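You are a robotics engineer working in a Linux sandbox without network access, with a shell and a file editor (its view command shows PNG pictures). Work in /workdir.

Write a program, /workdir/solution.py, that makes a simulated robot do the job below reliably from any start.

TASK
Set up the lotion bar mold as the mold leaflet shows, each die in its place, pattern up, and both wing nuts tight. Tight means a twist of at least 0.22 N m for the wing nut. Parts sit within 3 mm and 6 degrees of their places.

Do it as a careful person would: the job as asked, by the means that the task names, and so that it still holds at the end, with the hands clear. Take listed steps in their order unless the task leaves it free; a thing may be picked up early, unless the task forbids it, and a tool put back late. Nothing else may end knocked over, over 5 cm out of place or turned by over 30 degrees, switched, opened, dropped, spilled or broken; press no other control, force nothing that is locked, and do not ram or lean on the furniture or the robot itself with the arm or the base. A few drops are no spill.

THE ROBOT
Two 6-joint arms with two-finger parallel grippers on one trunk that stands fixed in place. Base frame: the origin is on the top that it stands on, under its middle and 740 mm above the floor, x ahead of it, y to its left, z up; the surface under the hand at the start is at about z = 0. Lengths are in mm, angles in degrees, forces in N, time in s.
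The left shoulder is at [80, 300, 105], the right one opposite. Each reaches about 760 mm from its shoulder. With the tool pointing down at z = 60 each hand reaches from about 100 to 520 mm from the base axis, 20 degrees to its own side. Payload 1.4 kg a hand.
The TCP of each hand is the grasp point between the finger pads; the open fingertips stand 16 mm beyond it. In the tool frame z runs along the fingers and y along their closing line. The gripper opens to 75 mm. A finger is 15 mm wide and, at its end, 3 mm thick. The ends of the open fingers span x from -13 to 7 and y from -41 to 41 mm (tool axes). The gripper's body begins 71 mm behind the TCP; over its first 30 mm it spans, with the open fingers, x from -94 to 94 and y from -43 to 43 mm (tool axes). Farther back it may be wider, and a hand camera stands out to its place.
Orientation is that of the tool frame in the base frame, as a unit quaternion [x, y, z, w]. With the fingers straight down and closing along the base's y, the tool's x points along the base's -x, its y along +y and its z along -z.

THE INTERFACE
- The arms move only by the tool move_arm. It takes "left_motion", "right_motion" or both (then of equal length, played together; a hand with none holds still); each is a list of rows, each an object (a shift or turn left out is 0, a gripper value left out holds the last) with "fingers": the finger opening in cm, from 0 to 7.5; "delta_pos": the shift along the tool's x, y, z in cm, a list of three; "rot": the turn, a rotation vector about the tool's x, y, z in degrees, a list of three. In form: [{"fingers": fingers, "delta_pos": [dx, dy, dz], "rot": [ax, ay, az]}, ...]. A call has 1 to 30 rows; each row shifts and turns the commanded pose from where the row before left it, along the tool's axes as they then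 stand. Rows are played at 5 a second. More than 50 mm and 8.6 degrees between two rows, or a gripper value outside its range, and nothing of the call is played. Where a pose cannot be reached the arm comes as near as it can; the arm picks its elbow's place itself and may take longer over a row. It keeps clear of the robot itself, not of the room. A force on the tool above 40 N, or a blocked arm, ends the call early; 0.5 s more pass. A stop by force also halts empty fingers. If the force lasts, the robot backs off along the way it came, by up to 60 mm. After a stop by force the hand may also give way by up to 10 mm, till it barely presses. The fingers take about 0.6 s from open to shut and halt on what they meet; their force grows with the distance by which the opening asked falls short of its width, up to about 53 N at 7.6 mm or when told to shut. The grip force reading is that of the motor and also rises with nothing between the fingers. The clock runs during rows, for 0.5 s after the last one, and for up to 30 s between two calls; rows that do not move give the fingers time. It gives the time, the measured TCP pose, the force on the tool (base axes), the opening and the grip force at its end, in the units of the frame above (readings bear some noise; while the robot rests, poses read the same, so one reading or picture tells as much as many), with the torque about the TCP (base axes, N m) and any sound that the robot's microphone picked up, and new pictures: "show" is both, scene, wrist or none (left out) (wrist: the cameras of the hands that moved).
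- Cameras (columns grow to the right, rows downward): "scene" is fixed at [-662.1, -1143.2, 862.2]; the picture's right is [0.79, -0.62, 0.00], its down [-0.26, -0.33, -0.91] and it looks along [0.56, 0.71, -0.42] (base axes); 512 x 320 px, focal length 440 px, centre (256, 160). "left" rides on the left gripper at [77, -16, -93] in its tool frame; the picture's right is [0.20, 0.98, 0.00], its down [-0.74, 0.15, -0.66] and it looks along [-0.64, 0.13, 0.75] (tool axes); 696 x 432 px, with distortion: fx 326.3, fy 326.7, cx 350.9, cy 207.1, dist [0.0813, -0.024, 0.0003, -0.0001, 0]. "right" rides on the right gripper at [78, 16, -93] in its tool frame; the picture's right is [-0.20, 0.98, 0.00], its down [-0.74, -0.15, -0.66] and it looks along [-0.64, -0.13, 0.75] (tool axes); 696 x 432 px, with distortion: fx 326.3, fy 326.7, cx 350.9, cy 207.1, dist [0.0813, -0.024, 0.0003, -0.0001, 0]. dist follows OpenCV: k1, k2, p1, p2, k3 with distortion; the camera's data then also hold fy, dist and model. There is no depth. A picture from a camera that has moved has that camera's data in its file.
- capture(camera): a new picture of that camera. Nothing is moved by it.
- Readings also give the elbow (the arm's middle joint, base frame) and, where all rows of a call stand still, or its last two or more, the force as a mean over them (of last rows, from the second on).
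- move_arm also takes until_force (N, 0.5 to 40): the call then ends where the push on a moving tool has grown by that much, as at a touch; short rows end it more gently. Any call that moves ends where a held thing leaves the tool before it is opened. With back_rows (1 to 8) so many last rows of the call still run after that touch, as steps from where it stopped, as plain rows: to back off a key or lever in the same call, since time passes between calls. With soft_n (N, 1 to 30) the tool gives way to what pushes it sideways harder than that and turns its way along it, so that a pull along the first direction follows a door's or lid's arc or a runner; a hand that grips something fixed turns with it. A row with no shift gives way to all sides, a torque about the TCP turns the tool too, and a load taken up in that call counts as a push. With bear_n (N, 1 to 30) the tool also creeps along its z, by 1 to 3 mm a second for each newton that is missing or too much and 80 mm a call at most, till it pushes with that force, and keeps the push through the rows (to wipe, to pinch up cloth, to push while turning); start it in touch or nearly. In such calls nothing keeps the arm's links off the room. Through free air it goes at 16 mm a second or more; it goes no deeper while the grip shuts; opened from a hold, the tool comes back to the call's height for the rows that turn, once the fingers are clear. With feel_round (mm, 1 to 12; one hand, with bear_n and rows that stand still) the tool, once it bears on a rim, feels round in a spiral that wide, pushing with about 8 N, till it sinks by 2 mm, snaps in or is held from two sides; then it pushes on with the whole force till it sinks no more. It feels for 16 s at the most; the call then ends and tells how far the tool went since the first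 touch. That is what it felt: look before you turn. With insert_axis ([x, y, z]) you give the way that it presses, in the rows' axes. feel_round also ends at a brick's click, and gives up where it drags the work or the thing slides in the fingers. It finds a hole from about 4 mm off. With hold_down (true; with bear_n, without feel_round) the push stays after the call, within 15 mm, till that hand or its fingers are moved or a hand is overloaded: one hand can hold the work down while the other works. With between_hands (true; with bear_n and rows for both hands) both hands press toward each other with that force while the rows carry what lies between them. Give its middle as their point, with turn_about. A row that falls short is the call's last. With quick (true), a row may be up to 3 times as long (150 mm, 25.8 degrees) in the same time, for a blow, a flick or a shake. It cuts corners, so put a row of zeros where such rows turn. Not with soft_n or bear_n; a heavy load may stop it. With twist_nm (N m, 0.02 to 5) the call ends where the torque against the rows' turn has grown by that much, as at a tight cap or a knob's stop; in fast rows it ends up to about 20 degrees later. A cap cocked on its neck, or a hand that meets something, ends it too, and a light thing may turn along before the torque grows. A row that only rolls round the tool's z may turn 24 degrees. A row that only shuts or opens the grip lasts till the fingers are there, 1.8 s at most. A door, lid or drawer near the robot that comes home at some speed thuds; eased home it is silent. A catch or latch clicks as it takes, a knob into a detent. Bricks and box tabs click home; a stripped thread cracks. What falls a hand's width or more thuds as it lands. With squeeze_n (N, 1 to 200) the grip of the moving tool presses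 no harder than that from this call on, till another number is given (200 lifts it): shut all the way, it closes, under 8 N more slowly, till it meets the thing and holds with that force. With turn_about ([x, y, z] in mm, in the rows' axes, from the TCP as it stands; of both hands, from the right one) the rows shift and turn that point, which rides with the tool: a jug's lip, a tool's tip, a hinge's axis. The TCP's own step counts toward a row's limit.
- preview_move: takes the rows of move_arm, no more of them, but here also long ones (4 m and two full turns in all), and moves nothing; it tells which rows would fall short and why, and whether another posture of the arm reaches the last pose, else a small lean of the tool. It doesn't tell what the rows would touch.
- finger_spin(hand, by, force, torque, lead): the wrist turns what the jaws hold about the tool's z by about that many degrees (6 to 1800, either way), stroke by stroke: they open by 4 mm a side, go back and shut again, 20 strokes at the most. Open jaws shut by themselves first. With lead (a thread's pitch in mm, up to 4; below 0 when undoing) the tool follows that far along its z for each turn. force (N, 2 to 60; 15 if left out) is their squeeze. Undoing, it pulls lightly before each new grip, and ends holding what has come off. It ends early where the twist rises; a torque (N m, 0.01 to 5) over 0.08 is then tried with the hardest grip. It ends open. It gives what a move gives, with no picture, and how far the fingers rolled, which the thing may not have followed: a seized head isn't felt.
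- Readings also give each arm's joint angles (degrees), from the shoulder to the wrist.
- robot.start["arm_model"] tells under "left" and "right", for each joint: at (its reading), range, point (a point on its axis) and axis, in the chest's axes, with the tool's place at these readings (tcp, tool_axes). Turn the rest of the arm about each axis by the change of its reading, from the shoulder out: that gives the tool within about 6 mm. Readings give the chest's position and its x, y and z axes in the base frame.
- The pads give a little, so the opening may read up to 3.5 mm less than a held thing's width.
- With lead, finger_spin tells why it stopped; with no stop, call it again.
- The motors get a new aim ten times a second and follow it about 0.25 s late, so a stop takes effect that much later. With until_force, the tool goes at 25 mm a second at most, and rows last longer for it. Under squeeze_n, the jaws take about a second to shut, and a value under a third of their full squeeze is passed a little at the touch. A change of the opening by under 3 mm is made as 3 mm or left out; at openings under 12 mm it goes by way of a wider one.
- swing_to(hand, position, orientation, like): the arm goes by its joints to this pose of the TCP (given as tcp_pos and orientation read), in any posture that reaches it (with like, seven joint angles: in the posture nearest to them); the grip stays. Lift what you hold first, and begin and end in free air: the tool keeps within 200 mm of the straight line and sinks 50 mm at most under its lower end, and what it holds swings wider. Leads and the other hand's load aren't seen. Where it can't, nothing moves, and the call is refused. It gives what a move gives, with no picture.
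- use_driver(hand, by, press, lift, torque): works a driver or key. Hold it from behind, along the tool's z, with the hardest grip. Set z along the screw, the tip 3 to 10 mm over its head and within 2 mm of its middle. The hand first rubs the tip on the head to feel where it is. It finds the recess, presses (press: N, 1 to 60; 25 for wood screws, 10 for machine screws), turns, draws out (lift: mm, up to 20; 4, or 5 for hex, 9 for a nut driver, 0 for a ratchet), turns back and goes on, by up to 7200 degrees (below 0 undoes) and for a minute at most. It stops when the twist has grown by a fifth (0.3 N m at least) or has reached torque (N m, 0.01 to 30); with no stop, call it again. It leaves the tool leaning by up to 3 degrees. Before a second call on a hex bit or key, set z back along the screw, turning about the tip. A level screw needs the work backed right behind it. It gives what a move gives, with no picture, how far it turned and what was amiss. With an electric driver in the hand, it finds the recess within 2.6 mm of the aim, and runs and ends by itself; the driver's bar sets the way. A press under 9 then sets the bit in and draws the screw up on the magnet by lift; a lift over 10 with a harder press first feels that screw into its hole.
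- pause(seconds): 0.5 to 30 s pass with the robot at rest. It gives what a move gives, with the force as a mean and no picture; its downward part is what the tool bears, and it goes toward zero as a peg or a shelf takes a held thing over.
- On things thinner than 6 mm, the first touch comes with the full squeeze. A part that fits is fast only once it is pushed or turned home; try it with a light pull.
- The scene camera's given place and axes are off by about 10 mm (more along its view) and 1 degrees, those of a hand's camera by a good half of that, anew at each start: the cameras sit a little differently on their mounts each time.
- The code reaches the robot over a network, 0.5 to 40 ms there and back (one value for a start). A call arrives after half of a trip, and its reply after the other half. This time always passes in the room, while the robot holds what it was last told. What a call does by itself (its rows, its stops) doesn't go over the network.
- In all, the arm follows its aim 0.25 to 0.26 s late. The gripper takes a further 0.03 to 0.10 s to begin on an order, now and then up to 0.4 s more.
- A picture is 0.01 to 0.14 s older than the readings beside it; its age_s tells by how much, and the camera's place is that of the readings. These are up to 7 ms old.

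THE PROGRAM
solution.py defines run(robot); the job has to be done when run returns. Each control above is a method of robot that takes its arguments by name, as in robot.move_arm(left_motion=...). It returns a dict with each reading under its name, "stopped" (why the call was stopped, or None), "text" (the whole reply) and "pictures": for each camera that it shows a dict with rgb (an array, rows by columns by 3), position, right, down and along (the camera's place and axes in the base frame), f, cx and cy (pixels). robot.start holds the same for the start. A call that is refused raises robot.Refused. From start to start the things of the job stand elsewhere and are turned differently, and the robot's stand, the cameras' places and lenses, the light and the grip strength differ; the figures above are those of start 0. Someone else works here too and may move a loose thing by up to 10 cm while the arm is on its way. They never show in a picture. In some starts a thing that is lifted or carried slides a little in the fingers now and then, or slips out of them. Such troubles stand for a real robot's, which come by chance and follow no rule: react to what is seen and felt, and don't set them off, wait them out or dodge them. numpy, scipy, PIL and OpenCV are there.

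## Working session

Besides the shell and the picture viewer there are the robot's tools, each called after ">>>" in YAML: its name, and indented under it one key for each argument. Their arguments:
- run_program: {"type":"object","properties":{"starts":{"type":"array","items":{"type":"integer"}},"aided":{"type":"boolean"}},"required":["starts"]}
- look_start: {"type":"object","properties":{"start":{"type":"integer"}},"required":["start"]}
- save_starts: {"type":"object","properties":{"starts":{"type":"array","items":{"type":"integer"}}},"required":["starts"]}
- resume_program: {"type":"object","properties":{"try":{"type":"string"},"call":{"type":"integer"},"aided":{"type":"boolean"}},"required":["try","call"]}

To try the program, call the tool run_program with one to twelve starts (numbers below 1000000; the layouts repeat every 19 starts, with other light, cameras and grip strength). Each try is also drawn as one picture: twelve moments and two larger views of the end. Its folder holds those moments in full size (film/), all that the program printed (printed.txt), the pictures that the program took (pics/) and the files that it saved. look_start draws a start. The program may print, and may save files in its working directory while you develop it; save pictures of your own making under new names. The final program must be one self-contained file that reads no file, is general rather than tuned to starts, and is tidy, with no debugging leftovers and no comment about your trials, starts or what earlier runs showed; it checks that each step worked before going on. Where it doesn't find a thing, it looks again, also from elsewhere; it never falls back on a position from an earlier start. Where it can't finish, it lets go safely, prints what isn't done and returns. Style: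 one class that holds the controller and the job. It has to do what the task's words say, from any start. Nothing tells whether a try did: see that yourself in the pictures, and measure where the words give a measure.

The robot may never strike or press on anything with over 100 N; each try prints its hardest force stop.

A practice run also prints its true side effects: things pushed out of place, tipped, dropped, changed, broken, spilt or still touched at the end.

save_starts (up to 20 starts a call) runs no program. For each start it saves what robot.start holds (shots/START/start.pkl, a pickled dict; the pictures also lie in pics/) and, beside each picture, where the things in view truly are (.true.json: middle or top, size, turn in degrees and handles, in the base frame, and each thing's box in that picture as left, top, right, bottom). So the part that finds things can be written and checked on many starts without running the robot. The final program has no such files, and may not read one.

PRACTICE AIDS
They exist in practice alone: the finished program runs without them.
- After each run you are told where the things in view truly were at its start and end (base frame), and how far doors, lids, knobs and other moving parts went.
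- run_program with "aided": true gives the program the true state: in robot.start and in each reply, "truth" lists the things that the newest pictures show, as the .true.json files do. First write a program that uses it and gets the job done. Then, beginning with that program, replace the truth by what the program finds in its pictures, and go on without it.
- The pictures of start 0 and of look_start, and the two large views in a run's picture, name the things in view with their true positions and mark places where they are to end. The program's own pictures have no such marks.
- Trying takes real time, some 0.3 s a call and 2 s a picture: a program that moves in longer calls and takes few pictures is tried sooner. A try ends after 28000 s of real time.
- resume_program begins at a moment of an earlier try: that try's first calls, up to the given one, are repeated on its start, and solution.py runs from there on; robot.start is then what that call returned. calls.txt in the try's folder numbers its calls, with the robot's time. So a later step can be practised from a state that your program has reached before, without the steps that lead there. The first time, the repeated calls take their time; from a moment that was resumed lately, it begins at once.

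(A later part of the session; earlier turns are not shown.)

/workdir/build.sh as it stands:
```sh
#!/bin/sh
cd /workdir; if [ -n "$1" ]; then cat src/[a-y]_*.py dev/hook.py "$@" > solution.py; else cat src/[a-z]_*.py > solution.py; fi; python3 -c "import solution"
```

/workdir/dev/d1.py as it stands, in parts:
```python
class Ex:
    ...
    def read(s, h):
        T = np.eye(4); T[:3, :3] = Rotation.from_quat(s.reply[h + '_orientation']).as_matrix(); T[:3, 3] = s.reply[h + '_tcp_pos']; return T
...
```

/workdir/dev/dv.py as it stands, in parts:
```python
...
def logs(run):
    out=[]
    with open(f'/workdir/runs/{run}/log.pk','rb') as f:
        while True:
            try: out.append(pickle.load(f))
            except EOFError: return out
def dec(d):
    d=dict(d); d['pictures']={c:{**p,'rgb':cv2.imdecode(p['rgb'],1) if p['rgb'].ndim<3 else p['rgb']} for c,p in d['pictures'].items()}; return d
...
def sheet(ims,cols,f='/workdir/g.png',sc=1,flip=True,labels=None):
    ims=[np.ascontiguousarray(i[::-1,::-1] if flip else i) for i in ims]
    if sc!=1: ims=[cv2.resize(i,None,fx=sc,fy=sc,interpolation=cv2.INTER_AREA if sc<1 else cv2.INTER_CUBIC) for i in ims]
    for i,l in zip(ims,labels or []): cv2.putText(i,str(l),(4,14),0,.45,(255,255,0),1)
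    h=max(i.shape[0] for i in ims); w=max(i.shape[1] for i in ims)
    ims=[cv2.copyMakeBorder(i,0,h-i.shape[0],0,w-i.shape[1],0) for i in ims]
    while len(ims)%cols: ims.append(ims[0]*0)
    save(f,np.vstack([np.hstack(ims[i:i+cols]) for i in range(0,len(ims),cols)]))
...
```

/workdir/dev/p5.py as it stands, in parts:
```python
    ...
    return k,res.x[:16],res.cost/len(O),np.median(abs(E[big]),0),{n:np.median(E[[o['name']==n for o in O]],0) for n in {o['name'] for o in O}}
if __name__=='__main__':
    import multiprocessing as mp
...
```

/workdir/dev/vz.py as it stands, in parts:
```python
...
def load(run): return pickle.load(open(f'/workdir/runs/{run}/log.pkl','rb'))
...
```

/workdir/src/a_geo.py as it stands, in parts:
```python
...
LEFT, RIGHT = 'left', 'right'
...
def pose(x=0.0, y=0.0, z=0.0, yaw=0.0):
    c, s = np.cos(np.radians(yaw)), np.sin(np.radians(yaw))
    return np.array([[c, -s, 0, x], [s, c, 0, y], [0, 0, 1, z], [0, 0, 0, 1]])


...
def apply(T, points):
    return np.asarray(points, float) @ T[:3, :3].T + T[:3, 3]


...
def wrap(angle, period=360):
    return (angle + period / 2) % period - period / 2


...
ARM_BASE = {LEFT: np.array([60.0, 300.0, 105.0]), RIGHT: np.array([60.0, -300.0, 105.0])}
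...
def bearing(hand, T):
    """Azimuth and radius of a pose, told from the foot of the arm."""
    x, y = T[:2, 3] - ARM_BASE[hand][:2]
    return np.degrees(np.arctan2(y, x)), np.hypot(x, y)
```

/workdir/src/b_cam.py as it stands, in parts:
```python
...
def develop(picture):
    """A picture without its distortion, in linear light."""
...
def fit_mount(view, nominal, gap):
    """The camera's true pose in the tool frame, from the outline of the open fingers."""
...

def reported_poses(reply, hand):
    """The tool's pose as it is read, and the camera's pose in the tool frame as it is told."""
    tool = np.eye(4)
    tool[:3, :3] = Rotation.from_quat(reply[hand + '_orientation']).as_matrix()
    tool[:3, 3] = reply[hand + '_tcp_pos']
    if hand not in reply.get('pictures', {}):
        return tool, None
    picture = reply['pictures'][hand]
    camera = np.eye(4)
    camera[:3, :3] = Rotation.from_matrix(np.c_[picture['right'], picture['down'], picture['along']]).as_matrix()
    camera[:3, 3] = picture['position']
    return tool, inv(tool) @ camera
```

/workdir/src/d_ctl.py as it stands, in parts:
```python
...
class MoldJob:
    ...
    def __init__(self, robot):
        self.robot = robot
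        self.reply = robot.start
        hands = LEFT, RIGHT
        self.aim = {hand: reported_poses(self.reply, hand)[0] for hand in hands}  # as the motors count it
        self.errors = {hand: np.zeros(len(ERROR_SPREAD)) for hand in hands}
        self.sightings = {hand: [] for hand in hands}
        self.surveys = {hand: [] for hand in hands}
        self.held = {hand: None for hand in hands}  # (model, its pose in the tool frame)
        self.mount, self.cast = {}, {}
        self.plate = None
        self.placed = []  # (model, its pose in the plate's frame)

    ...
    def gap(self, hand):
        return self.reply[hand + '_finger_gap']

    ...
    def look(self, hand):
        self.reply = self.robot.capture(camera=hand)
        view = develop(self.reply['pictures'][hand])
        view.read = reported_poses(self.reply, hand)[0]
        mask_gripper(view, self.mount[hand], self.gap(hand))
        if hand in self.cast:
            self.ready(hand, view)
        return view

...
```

```bash
cd /workdir && cat src/c_fit.py && cat dev/hook.py dev/x1.py dev/dv.py dev/mk.py dev/p3.py
```

```text
# ---------------------------------------------------------------- the parts

def prism(polygon, low, high, axes=(0, 1, 2), taper=1.0):
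    """A convex polygon (counter-clockwise) drawn out from low to high, where it is smaller by `taper`."""
    polygon = np.array(polygon, float)
    bottom, top = (np.c_[polygon * k, np.full(len(polygon), z)] for z, k in ((low, 1), (high, taper)))
    sides = np.cross(np.roll(bottom, -1, 0) - bottom, top - bottom)
    normals = np.vstack([sides, [0, 0, -1], [0, 0, 1]])
    offsets = np.r_[(sides * bottom).sum(1), -low, high]
    edges = np.concatenate([np.stack(ends, 1) for ends in
                            ((bottom, np.roll(bottom, 1, 0)), (top, np.roll(top, 1, 0)), (bottom, top))])
    return SimpleNamespace(corners=np.vstack([bottom, top])[:, axes], normals=normals[:, axes],
                           offsets=offsets, edges=edges[..., axes])


def box(length, width, low, high, x=0.0, y=0.0):
    return prism(np.array([[-1, -1], [1, -1], [1, 1], [-1, 1]]) * [length / 2, width / 2] + [x, y], low, high)


def cylinder(radius, low, high, x=0.0, taper=1.0):
    turn = np.arange(16) * np.pi / 8
    return prism(np.c_[np.cos(turn), np.sin(turn)] * radius * 1.013 + [x, 0], low, high, taper=taper)


def part(name, colour, solids, holes=(), period=180, spacing=2.0, face=None, lowest=-1.0):
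    """A model of solids less holes, which looks the same again after a turn by `period`.

    It holds points along its edges from the height `lowest` up; `rim` marks those round its top face.
    """
    points, tangents = [], []
    for a, b in np.concatenate([solid.edges for solid in [*solids, *holes]]):
        count = max(1, round(norm(b - a) / spacing))
        points += [a + (k + 0.5) / count * (b - a) for k in range(count)]
        tangents += [(b - a) / norm(b - a)] * count
    points, tangents = np.array(points), np.array(tangents)
    points, tangents = points[points[:, 2] > lowest], tangents[points[:, 2] > lowest]
    corners = np.vstack([solid.corners for solid in solids])
    height = corners[:, 2].max()

    def material(spots):
        solid, hole = (np.any([(spots @ s.normals.T < s.offsets).all(1) for s in group], axis=0) for group in (solids, holes))
        return solid & ~hole

    aside, below = 0.15 * np.cross(tangents, [0, 0, 1]), points - [0, 0, 0.05]
    rim = (abs(points[:, 2] - (face or height)) < 0.01) & (material(below + aside) != material(below - aside))
    return SimpleNamespace(name=name, colour=colour, solids=solids, holes=holes, period=period, points=points,
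                           tangents=tangents, rim=rim, corners=corners, height=height,
                           radius=norm(corners[:, :2], axis=1).max())


# The plate's origin is the middle of its top face; its label lies toward -y. All other origins are underneath.
PLATE_TOP, TRAY_TOP, RAIL_TOP, STUD_X, STUD_HEIGHT = 16.0, 5.0, 15.0, 110.0, 69.0
BOSS_X, SLOT_X = (-56.4, 0.0, 56.4), (-84.6, -28.2, 28.2, 84.6)
PLATE = part('plate', 'steel', [box(259.1, 99.4, -0.1, 0)], [box(170, 14, -0.1, 0, y=-40)], 360, 3, lowest=-0.05)
PLATE_OUTLINE = part('plate', 'steel or label', PLATE.solids, spacing=3, lowest=-0.05)
STUDS = part('studs', 'steel', [cylinder(4, 0, STUD_HEIGHT, x) for x in (-STUD_X, STUD_X)])
DIES = {colour: part(colour + ' die', colour, [box(48, 34, 0, 14)]) for colour in ('yellow', 'pink', 'green')}
WALL = part('wall', 'ivory', [box(186.3, 11, 0, 46)], [box(7.2, 4, 0, 46, x, 3.5) for x in SLOT_X], 360, lowest=4)
DIVIDER = part('divider', 'blue', [box(42.8, 5.9, 0, 40)], lowest=8)
FRAME = part('frame', 'black', [box(250, 58, 0, 8)],
             [box(50.3, 36, 0, 8, x) for x in BOSS_X] + [cylinder(4.8, 0, 8, x) for x in (-STUD_X, STUD_X)],
             spacing=3, lowest=7.9)
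WING = np.array([[7, 2], [19.5, 9], [20.5, 18], [18.5, 21], [13, 19], [7, 11.9]])
NUT = part('wing nut', 'yellow',
           [cylinder(9, 0, 12, taper=0.85)] + [prism(wing, -2, 2, (0, 2, 1)) for wing in (WING, WING[::-1] * [-1, 1])],
           [cylinder(4, 0, 12)], face=12)


def covers(model, eye, points):
    """Which of the sight lines from the eye through the points meet the model."""
    def span(solid):
        slope = (points - eye) @ solid.normals.T + 1e-12
        reach = (solid.offsets - solid.normals @ eye) / slope
        return np.where(slope < 0, reach, -np.inf).max(1), np.where(slope > 0, reach, np.inf).min(1)

    gaps = [span(hole) for hole in model.holes]
    hit = np.zeros(len(points), bool)
    for start, end in map(span, model.solids):
        hit |= (end > start) & ~np.any([(a < start + 1e-6) & (b > end - 1e-6) for a, b in gaps], axis=0)
    return hit


def outline(model, eye, with_rim=False):
    """Points of the model's silhouette, their directions along it and out of it, and which are only rim."""
    aside = np.cross(model.tangents, model.points - eye)
    aside /= norm(aside, axis=1, keepdims=True) + 1e-9
    outward = covers(model, eye, model.points - 0.15 * aside).astype(int) - covers(model, eye, model.points + 0.15 * aside)
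    keep = (outward != 0) | (model.rim & with_rim)
    aside[outward < 0] *= -1
    return model.points[keep], np.array([model.tangents[keep], aside[keep]]), outward[keep] == 0


# ---------------------------------------------------------------- finding the parts

def ramp(values, zero, one):
    return np.clip((values - zero) / (one - zero), 0, 1)


def log_colours(view):
    """Logarithms of red over green, of blue over green and of green."""
    logs = np.log(cv2.GaussianBlur(view.light, (0, 0), 0.8) + 0.001)
    return np.dstack([logs[..., 0] - logs[..., 1], logs[..., 2] - logs[..., 1], logs[..., 1]])


def table_colour(views):
    """The commonest dull green, by which the camera's colour cast is taken out."""
    colours = np.vstack([log_colours(view)[view.clear > 0] for view in views])
    counts, reds, blues = np.histogram2d(*colours[:, :2].T, 50, [[-0.85, -0.25], [-0.45, 0.15]])
    blurred = cv2.GaussianBlur(counts, (0, 0), 2)
    blurred *= (blues[None, 1:] - reds[1:, None] > 0) * (blues[None, 1:] + reds[1:, None] < -0.3)
    red, blue = np.unravel_index(blurred.argmax(), counts.shape)
    return np.median(colours[norm(colours[:, :2] - [reds[red], blues[blue]], axis=1) < 0.1], axis=0)


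def membership(view, colour):
    """For each pixel, from 0 to 1, whether it has this colour."""
    if colour in view.members:
        return view.members[colour]
    red, blue, shade = np.moveaxis(view.colours, 2, 0)
    if colour in ('steel', 'ivory'):
        warm = ramp(red - blue, 0.05, 0.16) if colour == 'steel' else ramp(red - blue, 0.12, 0.27)
        member = warm * ramp(red, 0.2, 0.34) * ramp(red - blue, 0.9, 0.65) * ramp(shade, -1.9, -1.4)
    elif colour == 'steel or label':
        member = np.maximum(membership(view, 'steel'), cv2.dilate(ramp(blue - red, 0.12, 0.3), np.ones((3, 3))))
    elif colour == 'table':
        member = ramp(np.hypot(red, blue), 0.24, 0.16)
    elif colour == 'black':
        member = ramp(shade, -1.4, -2.2)
    elif colour == 'blue':
        member = ramp(blue - red, 0.35, 0.95)
    elif colour == 'green':
        member = ramp(blue, -0.2, -0.6) * ramp(red, 0.4, 0.2)
    elif colour == 'pink':
        member = ramp(red, 0.7, 1.05) * ramp(blue, -0.1, 0.1)
    else:
        member = ramp(red - blue, 0.8, 1.7) * ramp(blue, -0.1, -0.4) * ramp(red, 0.2, 0.4)
    return view.members.setdefault(colour, member.astype(np.float32))


def without(view, things, margin=4):
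    """The view with some things, given as (model, pose), struck from its usable pixels."""
    covered = np.zeros(view.clear.shape, np.uint8)
    for model, T in things:
        for solid in model.solids:
            corners = apply(inv(view.camera) @ T, solid.corners)
            if corners[:, 2].max() > 1:
                paint(covered, project(view, corners))
    covered = cv2.dilate(covered, np.ones((2 * margin + 1, 2 * margin + 1)))
    return SimpleNamespace(**{**vars(view), 'clear': view.clear * (1 - covered)})


def fit(view, model, guess, spread, reaches, coloured=True, start=None):
    """Moves a model from a guessed pose, trusted within `spread`, onto its edges in the view."""
    member = membership(view, model.colour)
    stiffness = np.diag(1 / np.array(spread, float) ** 2)
    T = guess if start is None else start
    for reach in reaches:
        seen = inv(view.camera) @ T
        points, directions, crease = outline(model, inv(seen)[:3, 3], reach <= 4)
        pixels, normals, J = image_motion(view, seen, points, directions)
        usable = (sample(view.clear, pixels) > 0.99) & (apply(seen, points)[:, 2] > 10) if len(points) else []
        if np.sum(usable) < 6:
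            return SimpleNamespace(pose=guess, quality=0.0, seen=0.0, information=np.zeros((6, 6)))
        J = J[usable]
        offset, strength = find_edges(view, pixels[usable], normals[usable], reach, member, crease[usable] | (not coloured))
        pull = stiffness @ log_pose(inv(guess) @ T)
        step = np.zeros(6)
        for scale in (0.5, 0.25, 0.15):
            weight = strength / (1 + ((offset - J @ step) / (0.1 + scale * reach)) ** 2)
            information = J.T * weight @ J
            step = np.linalg.solve(information + stiffness, J.T @ (weight * offset) - pull)
        T = T @ exp_pose(step)
    miss = offset - J @ step
    return SimpleNamespace(pose=T, quality=np.mean((strength > 0) & (abs(miss) < 1)), seen=np.mean(usable),
                           information=information, dbg=(pixels[usable] + normals[usable] * offset[:, None] * (strength > 0)[:, None], strength, miss), dbg2=(points[usable], directions[0][usable], J))


def from_above(view, image, low, high, z, grain):
    """An image of the view laid out on the plane at height z; rows go with y and columns with x."""
    x, y = (np.arange(a, b, grain) for a, b in zip(low, high))
    plane = np.dstack([*np.meshgrid(x, y), np.full((len(y), len(x)), z)])
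    return sample(image, project(view, apply(inv(view.camera), plane)))


def stencil(model, T, eye, z, grain, half):
    """The model's silhouette as it falls on the plane at height z, about the model's own place."""
    image = np.zeros((2 * half + 1, 2 * half + 1), np.float32)
    for solids, value in ((model.solids, 1), (model.holes if model.height < 10 else (), 0)):
        for solid in solids:
            rays = apply(T, solid.corners if value else solid.corners * [1, 1, 0.5]) - eye
            spots = eye[:2] + rays[:, :2] * (z - eye[2]) / rays[:, 2:]
            paint(image, (spots - T[:2, 3]) / grain + half, value)
    return image


def detect(view, model, z, low, high, most=1):
    """Rough poses (score, pose) of a model that stands at height z between the corners low and high."""
    model = PLATE_OUTLINE if model is PLATE else model
    grain = 1.0 if model.radius < 40 else 2.5
    half = int((model.radius + 0.8 * model.height + 10) / grain)
    plane, eye = z + model.height / 2, view.camera[:3, 3]
    low, high = np.array(low) - half * grain, np.array(high) + half * grain
    evidence = from_above(view, (2 * membership(view, model.colour) - 1) * view.clear, low, high, plane, grain)
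    found = []
    for _ in range(most):
        size = int(model.radius / grain) | 1
        density = cv2.blur(np.maximum(evidence, 0), (size, size))[half:-half, half:-half]
        if density.max() < 0.06:
            break
        spot = np.array(np.unravel_index(density.argmax(), density.shape))
        step = np.clip(500 / model.radius, 4, 15)
        yaws, window = np.arange(0, 180, step), int(model.radius / grain)
        for _ in range(2):
            a = np.maximum(spot - window, 0)
            area = evidence[a[0]:spot[0] + window + 2 * half + 1, a[1]:spot[1] + window + 2 * half + 1]
            place, results = low + (spot[::-1] + half) * grain, []
            for yaw in yaws:
                inside = stencil(model, pose(*place, z, yaw), eye, plane, grain, half)
                ring = cv2.dilate(inside, np.ones((7, 7))) - inside
                pattern = inside / inside.sum() - ring / ring.sum()
                _, score, _, at = cv2.minMaxLoc(cv2.matchTemplate(area, pattern, cv2.TM_CCORR))
                results.append((score / 2, yaw, a + at[::-1], inside))
            score, yaw, spot, inside = max(results, key=lambda result: result[0])
            yaws, window = yaw + np.linspace(-step, step, 7), 8
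        found.append((score, pose(*(low + (spot[::-1] + half) * grain), z, yaw)))
        taken = evidence[spot[0]:spot[0] + 2 * half + 1, spot[1]:spot[1] + 2 * half + 1]
        taken[(cv2.dilate(inside, np.ones((7, 7))) > 0) & (taken > 0)] = 0
    return found


def settle_fit(view, model, guess, spread):
    """Fits a model from a rough guess; of a plate or wall it also tells which way round it is."""
    near = np.clip(14 * view.focal[0] / norm(guess[:3, 3] - view.camera[:3, 3]), 8, 24)
    rough = fit(view, PLATE_OUTLINE if model is PLATE else model, guess, spread, [near, near * 0.7, near * 0.4, 4])
    ways = [pose()] if model.period == 180 else [pose(), pose(yaw=180)]
    fits = [fit(view, model, guess @ way, spread, [4, 3, 2], start=rough.pose @ way) for way in ways]
    return max(fits, key=lambda result: slot_contrast(view, result.pose) if model is WALL else result.quality)


def slot_contrast(view, T):
    """How much darker a wall's top is at its slots than beside them."""
    spots = np.array([[[x + dx, 3, WALL.height] for dx in (0, -6.5 * np.sign(x))] for x in SLOT_X])
    pixels = project(view, apply(inv(view.camera) @ T, spots))
    shade = sample(view.colours[..., 2], pixels)
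    return ((shade[:, 1] - shade[:, 0]).clip(-0.5, 0.5) * (sample(view.clear, pixels).min(1) > 0.99)).sum()


# ======== dev hooks
import pickle as _pk, time as _time
class Tap:
    """logs every call and reply"""
    def __init__(s, robot):
        s._r = robot; s.start = robot.start; s.Refused = robot.Refused; s.n = 0; s.tag = ''; s.extra = None
        s.f = open('log.pk', 'wb'); s.put('start', {}, robot.start)
    def put(s, name, kw, rep):
        d = {k: v for k, v in rep.items() if k not in ('pictures', 'arm_model')}
        d['pictures'] = {c: {**p, 'rgb': cv2.imencode('.png', p['rgb'])[1]} for c, p in rep.get('pictures', {}).items() if c != 'scene'}
        d.update(call=name, kw=kw, n=s.n, tag=s.tag); _pk.dump(d, s.f); s.f.flush()
    def __getattr__(s, name):
        def f(**kw):
            rep = getattr(s._r, name)(**kw); s.n += 1; s.put(name, kw, rep); return rep
        return f

import glob as _glob, os as _os, traceback as _tb
np.set_printoptions(suppress=True, linewidth=200, precision=2)
_LOG = open('dev.txt', 'a') if _os.path.basename(_os.getcwd()) not in ('dev', 'workdir', 'src') else None
def say(*a):
    print(*a, file=_LOG, flush=True)
def _models():
    return {m.name: m for m in [PLATE, WALL, FRAME, DIVIDER, NUT, STUDS, *DIES.values()]}
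class _P(_pk.Pickler):
    def persistent_id(s, o):
        return o.name if isinstance(o, SimpleNamespace) and hasattr(o, 'solids') else None
class _U(_pk.Unpickler):
    def persistent_load(s, n): return _models()[n]
def checkpoint(job, name, keep_views=True):
    d = {k: v for k, v in vars(job).items() if k not in ('robot', 'reply')}
    for h in d['surveys']:
        for v in d['surveys'][h]: v.members = {}
    if not keep_views: d['surveys'] = {h: [] for h in d['surveys']}
    _P(open(f'ck_{job.robot.n}_{name}.pkl', 'wb')).dump((job.robot.n, d)); say('CHECKPOINT', job.robot.n, name, 't', job.reply['time'])
def restore(robot, path):
    job = MoldJob(robot); robot.n, d = _U(open(_glob.glob('/workdir/runs/' + path)[0], 'rb')).load(); vars(job).update(d); return job
def truths(job, name):
    return [(t['centre'], t['yaw'], t['tilt'], t['foot_top_z']) for t in job.reply.get('truth', []) if name in t['name']]

def run(robot):
    job = MoldJob(Tap(robot))
    try:
        job.get_bearings()
        for h in (LEFT, RIGHT):
            say(h, job.errors[h], [(s.key[0][1][:3], s.key[1]) for s in job.sightings[h]])
            for s in job.sightings[h]:
                T = job.camera(h, s.read, job.errors[h]) @ s.seen; say('  ', s.key, T[:3, 3], log_pose(inv(level(T)) @ T)[3:5], round(yaw_of(T), 2))
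        checkpoint(job, 'cal')
    except Exception:
        say(_tb.format_exc()); print('FAILED')
import pickle,cv2,numpy as np,glob,sys
np.set_printoptions(suppress=True,linewidth=170,precision=2)
def logs(run):
    out=[]
    with open(f'/workdir/runs/{run}/log.pk','rb') as f:
        while True:
            try: out.append(pickle.load(f))
            except EOFError: return out
def dec(d):
    d=dict(d); d['pictures']={c:{**p,'rgb':cv2.imdecode(p['rgb'],1) if p['rgb'].ndim<3 else p['rgb']} for c,p in d['pictures'].items()}; return d
def save(f,im): cv2.imwrite(f,np.ascontiguousarray(im[:,:,::-1]))
def sheet(ims,cols,f='/workdir/g.png',sc=1,flip=True,labels=None):
    ims=[np.ascontiguousarray(i[::-1,::-1] if flip else i) for i in ims]
    if sc!=1: ims=[cv2.resize(i,None,fx=sc,fy=sc,interpolation=cv2.INTER_AREA if sc<1 else cv2.INTER_CUBIC) for i in ims]
    for i,l in zip(ims,labels or []): cv2.putText(i,str(l),(4,14),0,.45,(255,255,0),1)
    h=max(i.shape[0] for i in ims); w=max(i.shape[1] for i in ims)
    ims=[cv2.copyMakeBorder(i,0,h-i.shape[0],0,w-i.shape[1],0) for i in ims]
    while len(ims)%cols: ims.append(ims[0]*0)
    save(f,np.vstack([np.hstack(ims[i:i+cols]) for i in range(0,len(ims),cols)]))
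def runs(pre): return sorted((p.split('/')[-1] for p in glob.glob(f'/workdir/runs/{pre}_*')),key=lambda s:int(s.split('start')[1]))
import glob
exec(''.join(open(f).read() for f in sorted(glob.glob('/workdir/src/[a-c]_*.py'))))
from dv import *
def truth_of(L):
    T={}
    for d in L:
        for t in d.get('truth',[]):
            l=T.setdefault(t['name'],[])
            if all(norm(np.subtract(t['centre'],o['centre']))>20 for o in l): l.append(t)
    return T
def views_of(run,h,tags=None):
    L=logs(run); st=dec(L[0]); v=develop(st['pictures'][h]); M,q=fit_mount(v,reported_poses(st,h)[1],75); V=[]
    for d in L:
        if h in d['pictures'] and (tags is None or d['tag'] in tags):
            d=dec(d); v=develop(d['pictures'][h]); mask_gripper(v,M,d[h+'_finger_gap']); v.read=reported_poses(d,h)[0]; v.mount=M; v.camera=v.read@M; v.tag=d['tag']; v.n=d['n']; v.hand=h; v.gap=d[h+'_finger_gap']; V.append(v)
    c=table_colour(V[:5])
    for v in V: v.colours=log_colours(v)-c.astype(np.float32)
    return V,truth_of(L),c
def show(v,fits=(),sc=1,models=()):
    im=cv2.resize((255*np.clip(v.light,0,1)**.42).astype(np.uint8),None,fx=sc,fy=sc,interpolation=cv2.INTER_CUBIC)
    def dot(a,c):
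        x,y=np.round((a+.5)*sc-.5).astype(int)
        if x>=0 and y>=0: im[y:y+2,x:x+2]=c
    for m,T in models:
        S=inv(v.camera)@T
        for a in project(v,apply(S,outline(m,inv(S)[:3,3])[0])): dot(a,(255,0,255))
    for f in fits:
        if hasattr(f,'dbg'):
            for a,s,e in zip(*f.dbg): dot(a,(0,0,255) if s<=0 else (0,255,0) if abs(e)<.5 else (255,255,0) if abs(e)<1 else (255,0,0))
    return im
from p2 import *
OUT=pickle.load(open('fits.pkl','rb'))
def look(sel,cols=3,sc=1,crop=None):
    ims=[];lab=[]
    for (r,h),o in sel:
        V,T,c=views_of(r,h); v=[v for v in V if v.n==o['n']][0]; m=KIND[o['name']][0]
        f=fit(v,m,v.camera@o['rel'],[9,9,9,3,3,3],[2]); im=show(v,[f],sc)
        if crop:
            u=(project(v,apply(o['rel'],[0,0,m.height/2]))*sc).astype(int); im=cv2.copyMakeBorder(im,crop[1],crop[1],crop[0],crop[0],0)[u[1]:u[1]+2*crop[1],u[0]:u[0]+2*crop[0]]
        ims.append(im); lab.append('%s %s q%.2f %s'%(r,o['tag'],o['q'],o['e'].round()))
    sheet(ims,cols,labels=lab)
A=lambda f:[(k,o) for k,O in OUT.items() for o in O if f(k,o)]
def zoom(sel,at,sc,w,h,g=.42,gain=1):
    (r,hd),o=sel; V,T,c=views_of(r,hd); v=[v for v in V if v.n==o['n']][0]; m=KIND[o['name']][0]
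    v.light=v.light*gain; im=show(v,[],sc,[(m,v.camera@o['rel'])])
    u=(project(v,apply(o['rel'],at))*sc).astype(int); return cv2.copyMakeBorder(im,h,h,w,w,0)[u[1]:u[1]+2*h,u[0]:u[0]+2*w]
```

View /workdir/start0/pics/000_scene.png

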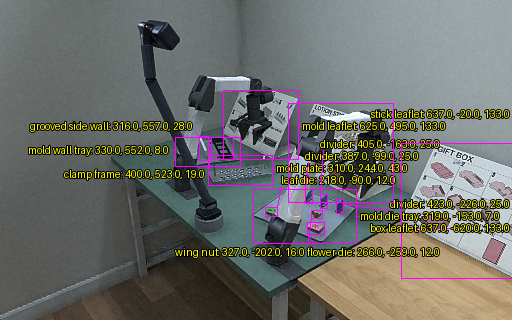

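```bash
cd /workdir && cat runs/009_start20/dev.txt | tail; cat shots/0/pics/000_scene.true.json | python3 -c "
import json,sys
d=json.load(sys.stdin)
for t in (d if isinstance(d,list) else d.get('things',d)): print(t)
" | cut -c1-330
```

```text
    self.find_mount(hand)
    ~~~~~~~~~~~~~~~^^^^^^
  File "solution.py", line 673, in find_mount
    nominal = reported_poses(self.reply, hand)[1]
              ~~~~~~~~~~~~~~^^^^^^^^^^^^^^^^^^
  File "solution.py", line 273, in reported_poses
    tool[:3, :3] = Rotation.from_quat(reply[hand + '_orientation']).as_matrix()
                                      ~~~~~^^^^^^^^^^^^^^^^^^^^^^^
KeyError: 'right_orientation'

{'name': 'mold plate', 'centre': [310.0, 244.0, 43.0], 'size': [260.0, 100.0, 85.0], 'yaw': -21.0, 'tilt': 0, 'foot_top_z': [0.0, 85.0], 'box': [208, 155, 272, 185]}
{'name': 'flower die', 'centre': [266.0, -259.0, 12.0], 'size': [48.0, 34.0, 14.0], 'yaw': -74.0, 'tilt': 0, 'foot_top_z': [5.0, 19.0], 'box': [307, 222, 324, 234]}
{'name': 'leaf die', 'centre': [218.0, -90.0, 12.0], 'size': [48.0, 34.0, 14.0], 'yaw': -74.0, 'tilt': 0, 'foot_top_z': [5.0, 19.0], 'box': [265, 207, 277, 216]}
{'name': 'grooved side wall', 'centre': [316.0, 557.0, 28.0], 'size': [186.0, 11.0, 46.0], 'yaw': -112.0, 'tilt': 0, 'foot_top_z': [5.0, 51.0], 'box': [199, 136, 208, 160]}
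{'name': 'divider', 'centre': [387.0, -99.0, 25.0], 'size': [6.0, 43.0, 40.0], 'yaw': -74.0, 'tilt': 0, 'foot_top_z': [5.0, 45.0], 'box': [305, 189, 312, 203]}
{'name': 'divider', 'centre': [405.0, -163.0, 25.0], 'size': [6.0, 43.0, 40.0], 'yaw': -74.0, 'tilt': 0, 'foot_top_z': [5.0, 45.0], 'box': [320, 194, 327, 208]}
{'name': 'divider', 'centre': [423.0, -226.0, 25.0], 'size': [6.0, 43.0, 40.0], 'yaw': -74.0, 'tilt': 0, 'foot_top_z': [5.0, 45.0], 'box': [336, 199, 343, 213]}
{'name': 'clamp frame', 'centre': [400.0, 523.0, 19.0], 'size': [250.0, 58.0, 8.0], 'yaw': -112.0, 'tilt': 0, 'foot_top_z': [15.0, 23.0], 'box': [211, 137, 233, 159]}
{'name': 'wing nut', 'centre': [327.0, -202.0, 16.0], 'size': [41.0, 18.0, 21.0], 'yaw': -74.0, 'tilt': 0, 'foot_top_z': [5.0, 26.0], 'box': [311, 210, 322, 218]}
{'name': 'mold die tray', 'centre': [319.0, -153.0, 7.0], 'size': [290.0, 270.0, 13.0], 'yaw': -74.0, 'tilt': 0, 'foot_top_z': [0.0, 13.0], 'box': [253, 189, 356, 243]}
{'name': 'mold wall tray', 'centre': [330.0, 552.0, 8.0], 'size': [290.0, 270.0, 15.0], 'yaw': -112.0, 'tilt': 0, 'foot_top_z': [0.0, 15.0], 'box': [175, 137, 240, 166]}
{'name': 'mold leaflet', 'centre': [625.0, 495.0, 133.0], 'size': [420.0, 193.0, 265.0], 'yaw': -90.0, 'tilt': 0, 'foot_top_z': [0.0, 265.0], 'box': [223, 90, 298, 159]}
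{'name': 'stick leaflet', 'centre': [637.0, -20.0, 133.0], 'size': [420.0, 193.0, 265.0], 'yaw': -90.0, 'tilt': 0, 'foot_top_z': [0.0, 265.0], 'box': [288, 103, 393, 202]}
{'name': 'box leaflet', 'centre': [637.0, -620.0, 133.0], 'size': [420.0, 193.0, 265.0], 'yaw': -90.0, 'tilt': 0, 'foot_top_z': [0.0, 265.0], 'box': [401, 143, 512, 278]}
```

```bash
cd /workdir && python3 - <<'E'
import re
s=open('src/b_cam.py').read()
i=s.index('def reported_poses')
s=s[:i]+'''def read_tool(reply, hand):
    """The tool's pose as the motors tell it."""
    T = np.eye(4)
    T[:3, :3] = Rotation.from_quat(reply[hand + '_orientation']).as_matrix()
    T[:3, 3] = reply[hand + '_tcp_pos']
    return T


def read_camera(picture):
    """The camera's pose as the motors tell it."""
    T = np.eye(4)
    T[:3, :3] = Rotation.from_matrix(np.c_[picture['right'], picture['down'], picture['along']]).as_matrix()
    T[:3, 3] = picture['position']
    return T
'''
open('src/b_cam.py','w').write(s)
s=open('src/d_ctl.py').read()
s=s.replace("reported_poses(self.reply, hand)[0]","read_tool(self.reply, hand)")
s=s.replace("""        self.errors = {hand: np.zeros""","""        self.nominal = {hand: inv(self.aim[hand]) @ read_camera(self.reply['pictures'][hand]) for hand in hands}
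        self.errors = {hand: np.zeros""")
s=s.replace("""        self.reply = self.robot.capture(camera=hand)
        view = develop(self.reply['pictures'][hand])
        view.read = read_tool(self.reply, hand)
""","""        picture = self.robot.capture(camera=hand)['pictures'][hand]
        view = develop(picture)
        view.read = read_camera(picture) @ inv(self.nominal[hand])
""")
s=s.replace("""            self.reply = self.robot.capture(camera=hand)
            nominal = reported_poses(self.reply, hand)[1]
            self.mount[hand], quality = fit_mount(develop(self.reply['pictures'][hand]), nominal, self.gap(hand))
""","""            view = develop(self.robot.capture(camera=hand)['pictures'][hand])
            self.mount[hand], quality = fit_mount(view, self.nominal[hand], self.gap(hand))
""")
open('src/d_ctl.py','w').write(s)
s=open('dev/mk.py').read()
s=s.replace("from dv import *","""from dv import *
def reported_poses(d,h):
    T=read_tool(d,h); return T,(inv(T)@read_camera(d['pictures'][h]) if h in d['pictures'] else None)""")
open('dev/mk.py','w').write(s)
s=open('dev/hook.py').read()
s=s.replace("rep = getattr(s._r, name)(**kw); s.n += 1;","rep = getattr(s._r, name)(**kw); s.n += 1; s.truth = rep.get('truth', getattr(s, 'truth', []) if 'truth' in vars(s) else []);")
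s=s.replace("for t in job.reply.get('truth', [])","for t in job.robot.truth")
s=s.replace("s.extra = None","s.extra = None; s.truth = []")
open('dev/hook.py','w').write(s)
E
grep -n "truth" dev/hook.py; ./build.sh dev/x1.py; cd dev; python3 -c "
from dv import *
L=logs('009_start20')
for d in L: print(d['call'],[k for k in d if k not in ('pictures',)][:30]); 
print({k:v for k,v in L[-1]['pictures']['right'].items() if k!='rgb'}); print(L[0]['right_orientation'],L[0]['right_tcp_pos'])"
```

```text
7:        s._r = robot; s.start = robot.start; s.Refused = robot.Refused; s.n = 0; s.tag = ''; s.extra = None; s.truth = []
15:            rep = getattr(s._r, name)(**kw); s.n += 1; s.truth = rep.get('truth', getattr(s, 'truth', []) if 'truth' in vars(s) else []); s.put(name, kw, rep); return rep
38:def truths(job, name):
39:    return [(t['centre'], t['yaw'], t['tilt'], t['foot_top_z']) for t in job.robot.truth if name in t['name']]
start ['stopped', 'text', 'time', 'left_tcp_pos', 'left_orientation', 'left_contact_force', 'left_ft_torque', 'left_finger_gap', 'left_grip_force', 'left_joint angles', 'left_elbow', 'right_tcp_pos', 'right_orientation', 'right_contact_force', 'right_ft_torque', 'right_finger_gap', 'right_grip_force', 'right_joint angles', 'right_elbow', 'chest position', 'chest axes', 'truth', 'call', 'kw', 'n', 'tag']
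move_arm ['stopped', 'text', 'time', 'left_tcp_pos', 'left_orientation', 'left_contact_force', 'left_ft_torque', 'left_finger_gap', 'left_grip_force', 'left_joint angles', 'left_elbow', 'right_tcp_pos', 'right_orientation', 'right_contact_force', 'right_ft_torque', 'right_finger_gap', 'right_grip_force', 'right_joint angles', 'right_elbow', "right joints allow a turn about the tool's z of", 'chest position', 'chest axes', 'truth', 'call', 'kw', 'n', 'tag']
capture ['stopped', 'text', 'taken', 'truth', 'call', 'kw', 'n', 'tag']
{'position': array([ 209.8, -269.4,  254.3]), 'right': array([0.12, 0.99, 0.03]), 'down': array([ 0.67, -0.1 ,  0.74]), 'along': array([ 0.74, -0.07, -0.67]), 'f': 326.3, 'cx': 350.9, 'cy': 207.1, 'fy': 326.7, 'dist': array([ 0.08, -0.02,  0.  , -0.  ,  0.  ]), 'model': 'radial', 'age_s': 0.02}
[0.001, 1.0, 0.002, 0.002] [398.9, -297.6, 130.8]
```

>>> run_program:
  starts: [20]
  aided: true

```text
start 20: the program ran to its end; ended at 129 s after 81 calls; force stops 0; side effects: none; picture: runs/010_start20/film.png
truly, at the start (base frame, mm): mold plate middle [293.0, 201.0, 43.0], turned 55.0 degrees; honeycomb die middle [230.0, -126.0, 12.0], turned -85.0 degrees; flower die middle [238.0, -213.0, 12.0], turned -85.0 degrees; leaf die middle [222.0, -38.0, 12.0], turned -85.0 degrees; grooved side wall middle [290.0, 531.0, 28.0], turned -86.0 degrees; grooved side wall middle [360.0, 536.0, 28.0], turned -86.0 degrees; divider middle [380.0, -13.0, 25.0], turned -85.0 degrees; divider middle [386.0, -78.0, 25.0], turned -85.0 degrees; divider middle [392.0, -144.0, 25.0], turned -85.0 degrees; divider middle [398.0, -210.0, 25.0], turned -85.0 degrees; clamp frame middle [450.0, 543.0, 19.0], turned -86.0 degrees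; wing nut middle [300.0, -69.0, 16.0], turned -85.0 degrees; wing nut middle [309.0, -169.0, 16.0], turned -85.0 degrees; mold die tray middle [309.0, -118.0, 7.0], turned -85.0 degrees; mold leaflet middle [637.0, 430.0, 133.0], turned -90.0 degrees; mold wall tray middle [375.0, 537.0, 8.0], turned -86.0 degrees
truly, at the end (base frame, mm): mold plate middle [293.0, 201.0, 43.0], turned 55.0 degrees; honeycomb die middle [230.0, -126.0, 12.0], turned -85.0 degrees; flower die middle [238.0, -213.0, 12.0], turned -85.0 degrees; leaf die middle [222.0, -38.0, 12.0], turned -85.0 degrees; grooved side wall middle [290.0, 531.0, 28.0], turned -86.0 degrees; grooved side wall middle [360.0, 536.0, 28.0], turned -86.0 degrees; divider middle [380.0, -13.0, 25.0], turned -85.0 degrees; divider middle [386.0, -78.0, 25.0], turned -85.0 degrees; divider middle [392.0, -144.0, 25.0], turned -85.0 degrees; divider middle [398.0, -210.0, 25.0], turned -85.0 degrees; clamp frame middle [450.0, 543.0, 19.0], turned -86.0 degrees; wing nut middle [300.0, -69.0, 16.0], turned -85.0 degrees; wing nut middle [309.0, -169.0, 16.0], turned -85.0 degrees; mold die tray middle [309.0, -118.0, 7.0], turned -85.0 degrees; mold wall tray middle [375.0, 537.0, 8.0], turned -86.0 degrees; mold leaflet middle [637.0, 430.0, 133.0], turned -90.0 degrees
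```

```bash
cd /workdir && cat runs/010_start20/dev.txt; cd dev; python3 -c "
from dv import *
L=logs('010_start20')
print(L[2]['pictures']['right']['right'].tolist())
for d in L:
    if d['call']=='move_arm': print(d['n'],d['time'],len(list(d['kw'].values())[0]),d['stopped'],[k for k in d if 'hand' in k],end='; ')
"
```

```text
left [-0.    1.   -0.64  1.37 -0.66 -2.89  0.1  -0.05 -4.43  0.21 -1.23 -0.46  0.12 -0.05 -0.08 -0.19 -0.11] [('fra', 0), ('fra', 0), ('pla', 2), ('pla', 2), ('pla', 2), ('pla', 2), ('pla', 2), ('pla', 2)]
   ((0, 'frame'), 0) [446.25 541.25  14.85] [-0.01 -0.18] 93.85
   ((0, 'frame'), 0) [445.93 541.57  15.01] [ 0.04 -0.06] 93.97
   ((2, 'plate'), 2) [286.76 201.11  16.2 ] [ 0.22 -0.11] 54.87
   ((2, 'plate'), 2) [287.43 201.    15.88] [0.32 0.2 ] 55.06
   ((2, 'plate'), 2) [287.04 201.71  16.01] [0.4  0.27] 54.63
   ((2, 'plate'), 2) [287.58 201.69  15.69] [-0.21  0.22] 54.88
   ((2, 'plate'), 2) [287.06 200.96  16.09] [0.2  0.02] 54.76
   ((2, 'plate'), 2) [286.85 201.74  16.39] [-0.11  0.06] 54.94
right [-0.    1.04 -0.85  2.1  -0.04  0.55 -0.61 -0.1   1.27 -0.54 -0.56  0.04 -0.04 -0.34  0.08 -0.07  0.05] [('yel', 0), ('pin', 1), ('gre', 2), ('gre', 2), ('pin', 1), ('yel', 0), ('gre', 2), ('yel', 0), ('pin', 1), ('gre', 2)]
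   ((0, 'yellow die'), 0) [ 220.72 -123.12    5.52] [0.34 0.88] 94.72
   ((0, 'pink die'), 1) [ 228.15 -210.87    5.82] [ 0.92 -1.36] 95.38
   ((0, 'green die'), 2) [212.84 -35.69   6.82] [0.35 0.96] 94.71
   ((0, 'green die'), 2) [214.08 -34.95   5.61] [0.93 0.75] 94.65
   ((0, 'pink die'), 1) [ 229.54 -211.39    5.15] [ 0.37 -0.12] 94.42
   ((0, 'yellow die'), 0) [ 221.66 -122.73    4.86] [-0.38 -0.47] 95.0
   ((0, 'green die'), 2) [214.5  -34.24   5.02] [-1.11  0.05] 93.94
   ((0, 'yellow die'), 0) [ 222.48 -123.21    4.85] [-0.18  0.34] 94.5
   ((0, 'pink die'), 1) [ 230.84 -211.48    3.68] [-0.11  0.49] 94.45
   ((0, 'green die'), 2) [214.92 -35.21   5.13] [0.03 0.4 ] 94.45
CHECKPOINT 81 cal t 128.6
[0.1185, 0.9926, 0.0256]
1 3.0 12 None []; 3 3.9 1 None []; 5 6.2 9 None []; 7 8.6 9 None []; 9 11.6 12 None []; 11 15.6 17 None []; 13 16.6 1 None []; 15 19.3 11 None []; 17 22.1 11 None []; 19 25.4 14 None []; 21 27.8 9 None []; 23 30.4 6 None []; 25 33.9 12 None []; 26 34.6 1 None []; 28 35.8 1 None []; 29 40.9 23 None []; 30 41.6 1 None []; 32 43.0 1 None []; 33 46.0 12 None []; 34 46.8 1 None []; 36 48.4 1 None []; 37 51.3 12 None []; 39 57.3 22 None []; 40 61.6 17 None []; 42 64.3 11 None []; 44 67.1 11 None []; 46 70.4 14 None []; 48 72.8 9 None []; 50 75.7 8 None []; 52 78.6 11 None []; 54 81.3 11 None []; 56 84.7 14 None []; 58 87.0 9 None []; 60 91.9 19 None []; 62 93.7 5 None []; 63 94.6 2 None []; 65 95.6 2 None []; 66 97.9 9 None []; 67 98.8 2 None []; 69 102.0 2 None []; 70 108.6 30 None []; 72 111.8 11 None []; 74 117.4 22 None []; 76 121.3 14 None []; 78 125.3 13 None []; 80 128.6 10 None []; 
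```

```bash
cd /workdir/dev; rm -f ../g.png; python3 -c "
from dv import *
L=logs('010_start20')
P=[dec(d)['pictures']['left']['rgb'] for d in L if 'left' in d['pictures'] and d['n'] in (68,71,73,75)]
sheet(P,2)
"
```

```text
(no output)
```

View /workdir/g.png

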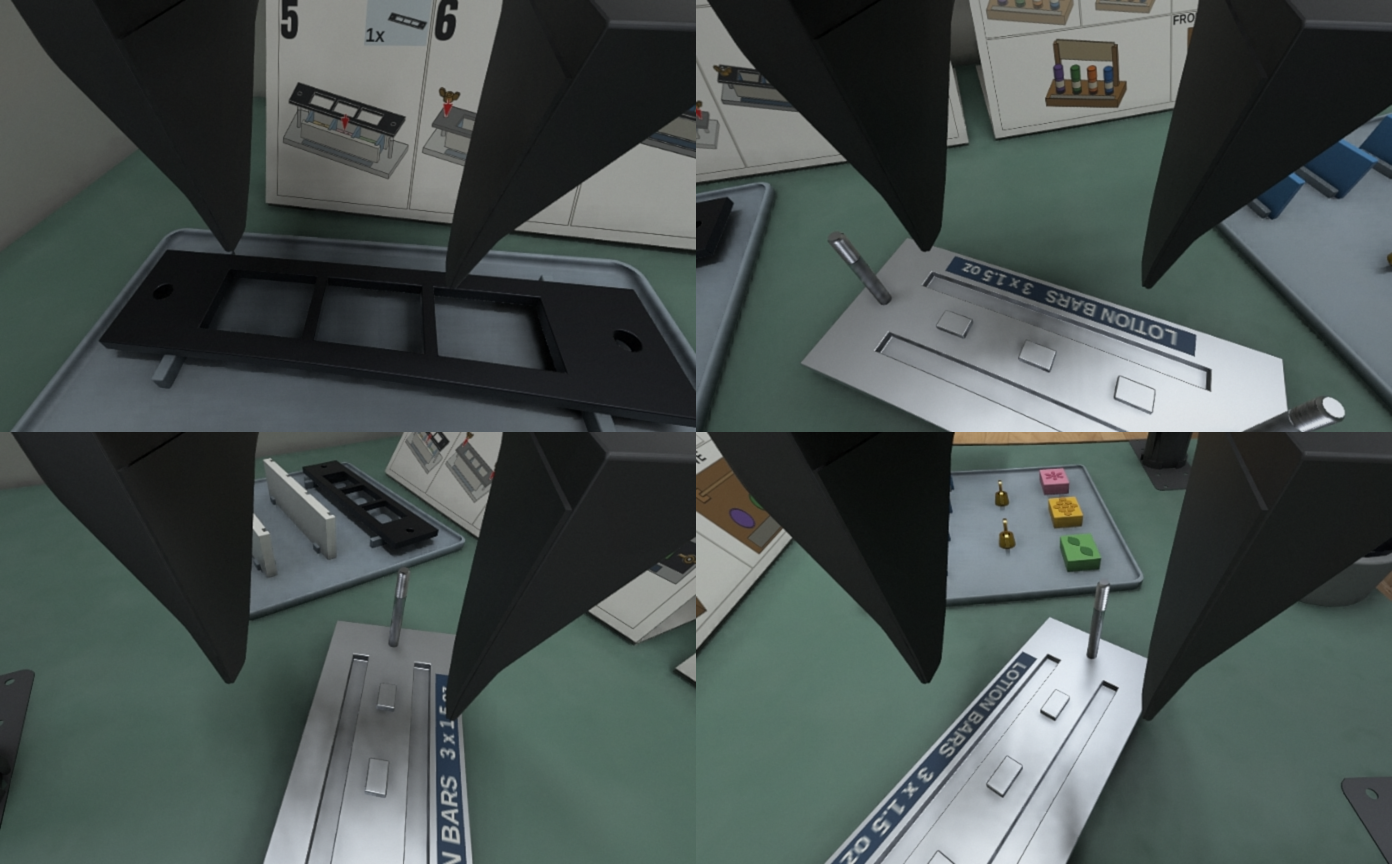

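```bash
cd /workdir/dev; cat > lay.py <<'E'
from mk import *
import json
def layout(s):
    T={}
    for f in glob.glob(f'/workdir/shots/{s}/pics/*.true.json'):
        d=json.load(open(f))
        for t in (d if isinstance(d,list) else d['things']):
            l=T.setdefault(t['name'],[])
            if all(norm(np.subtract(t['centre'],o['centre']))>20 for o in l): l.append(t)
    return T
def poly(t): return apply(pose(*t['centre'],t['yaw']),np.array([[-1,-1,0],[1,-1,0],[1,1,0],[-1,1,0]])*np.array(t['size'])/2)[:,:2].astype(np.float32)
if __name__=='__main__':
  ims=[]
  for s in range(19):
    T=layout(s); p=T['mold plate'][0]; P=pose(*p['centre'],p['yaw']); az,r=bearing(LEFT,P)
    print(s,p['centre'][:2],'az %.0f r %.0f off %.0f'%(az,r,wrap(p['yaw']-az-90,180)),{n[:9]:round(-cv2.pointPolygonTest(poly(l[0]),tuple(p['centre'][:2]),True)) for n,l in T.items() if 'tray' in n or 'mold leaf' in n or 'stick' in n})
    im=np.full((290,190,3),255,np.uint8); f=lambda q:np.int32(np.c_[q[:,0]/4+5,(720-q[:,1])/4])
    for n,l in T.items():
        for t in l: cv2.polylines(im,[f(poly(t))],True,(255,0,0) if 'plate' in n else (0,0,0))
    for b in ARM_BASE.values(): cv2.circle(im,tuple(f(b[None])[0].tolist()),12,(0,0,255)); cv2.circle(im,tuple(f(b[None])[0].tolist()),110,(160,160,255))
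    cv2.putText(im,str(s),(3,12),0,.4,(0,128,0)); ims.append(im)
  sheet(ims,7,flip=False)
E
rm -f ../g.png; python3 lay.py
```

```text
0 [310.0, 244.0] az -13 r 256 off 82 {'mold die ': 239, 'mold wall': 148, 'mold leaf': 222, 'stick lea': 237}
1 [293.0, 201.0] az -23 r 253 off -12 {'mold die ': 174, 'mold leaf': 248, 'mold wall': 184, 'stick lea': 248}
2 [371.0, 74.0] az -36 r 384 off -65 {'mold die ': 157, 'mold wall': 209, 'mold leaf': 171}
3 [334.0, 129.0] az -32 r 323 off -36 {'mold die ': 220, 'mold wall': 166, 'mold leaf': 206}
4 [338.0, 135.0] az -31 r 323 off -34 {'mold die ': 178, 'mold wall': 164, 'mold leaf': 202}
5 [314.0, 98.0] az -38 r 325 off -5 {'mold wall': 168, 'mold die ': 158, 'mold leaf': 192}
6 [291.0, 124.0] az -37 r 290 off -34 {'mold leaf': 184, 'mold die ': 232, 'mold wall': 179}
7 [291.0, 100.0] az -41 r 306 off 34 {'mold die ': 176, 'mold wall': 215, 'mold leaf': 250}
8 [266.0, 131.0] az -39 r 266 off -15 {'mold die ': 169, 'mold wall': 191, 'mold leaf': 274}
9 [359.0, 164.0] az -24 r 328 off -39 {'mold die ': 145, 'mold wall': 169, 'mold leaf': 164}
10 [377.0, 133.0] az -28 r 358 off -28 {'mold die ': 179, 'mold leaf': 168, 'mold wall': 225}
11 [337.0, 156.0] az -27 r 312 off -41 {'mold die ': 214, 'mold wall': 126, 'mold leaf': 162, 'stick lea': 214}
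12 [371.0, 174.0] az -22 r 336 off -52 {'mold die ': 134, 'mold leaf': 177, 'mold wall': 200, 'stick lea': 170}
13 [342.0, 95.0] az -36 r 349 off 87 {'mold die ': 167, 'mold wall': 207, 'mold leaf': 192}
14 [319.0, 139.0] az -32 r 305 off -23 {'mold die ': 135, 'mold wall': 153, 'mold leaf': 217, 'stick lea': 222}
15 [321.0, 138.0] az -32 r 307 off -36 {'mold die ': 227, 'mold leaf': 176, 'mold wall': 169, 'stick lea': 225}
16 [295.0, 107.0] az -39 r 304 off -61 {'mold die ': 195, 'mold wall': 168, 'mold leaf': 235}
17 [358.0, 201.0] az -18 r 314 off 44 {'mold die ': 168, 'mold leaf': 174, 'mold wall': 183}
18 [321.0, 110.0] az -36 r 323 off -31 {'mold wall': 152, 'mold die ': 132, 'mold leaf': 217}
```

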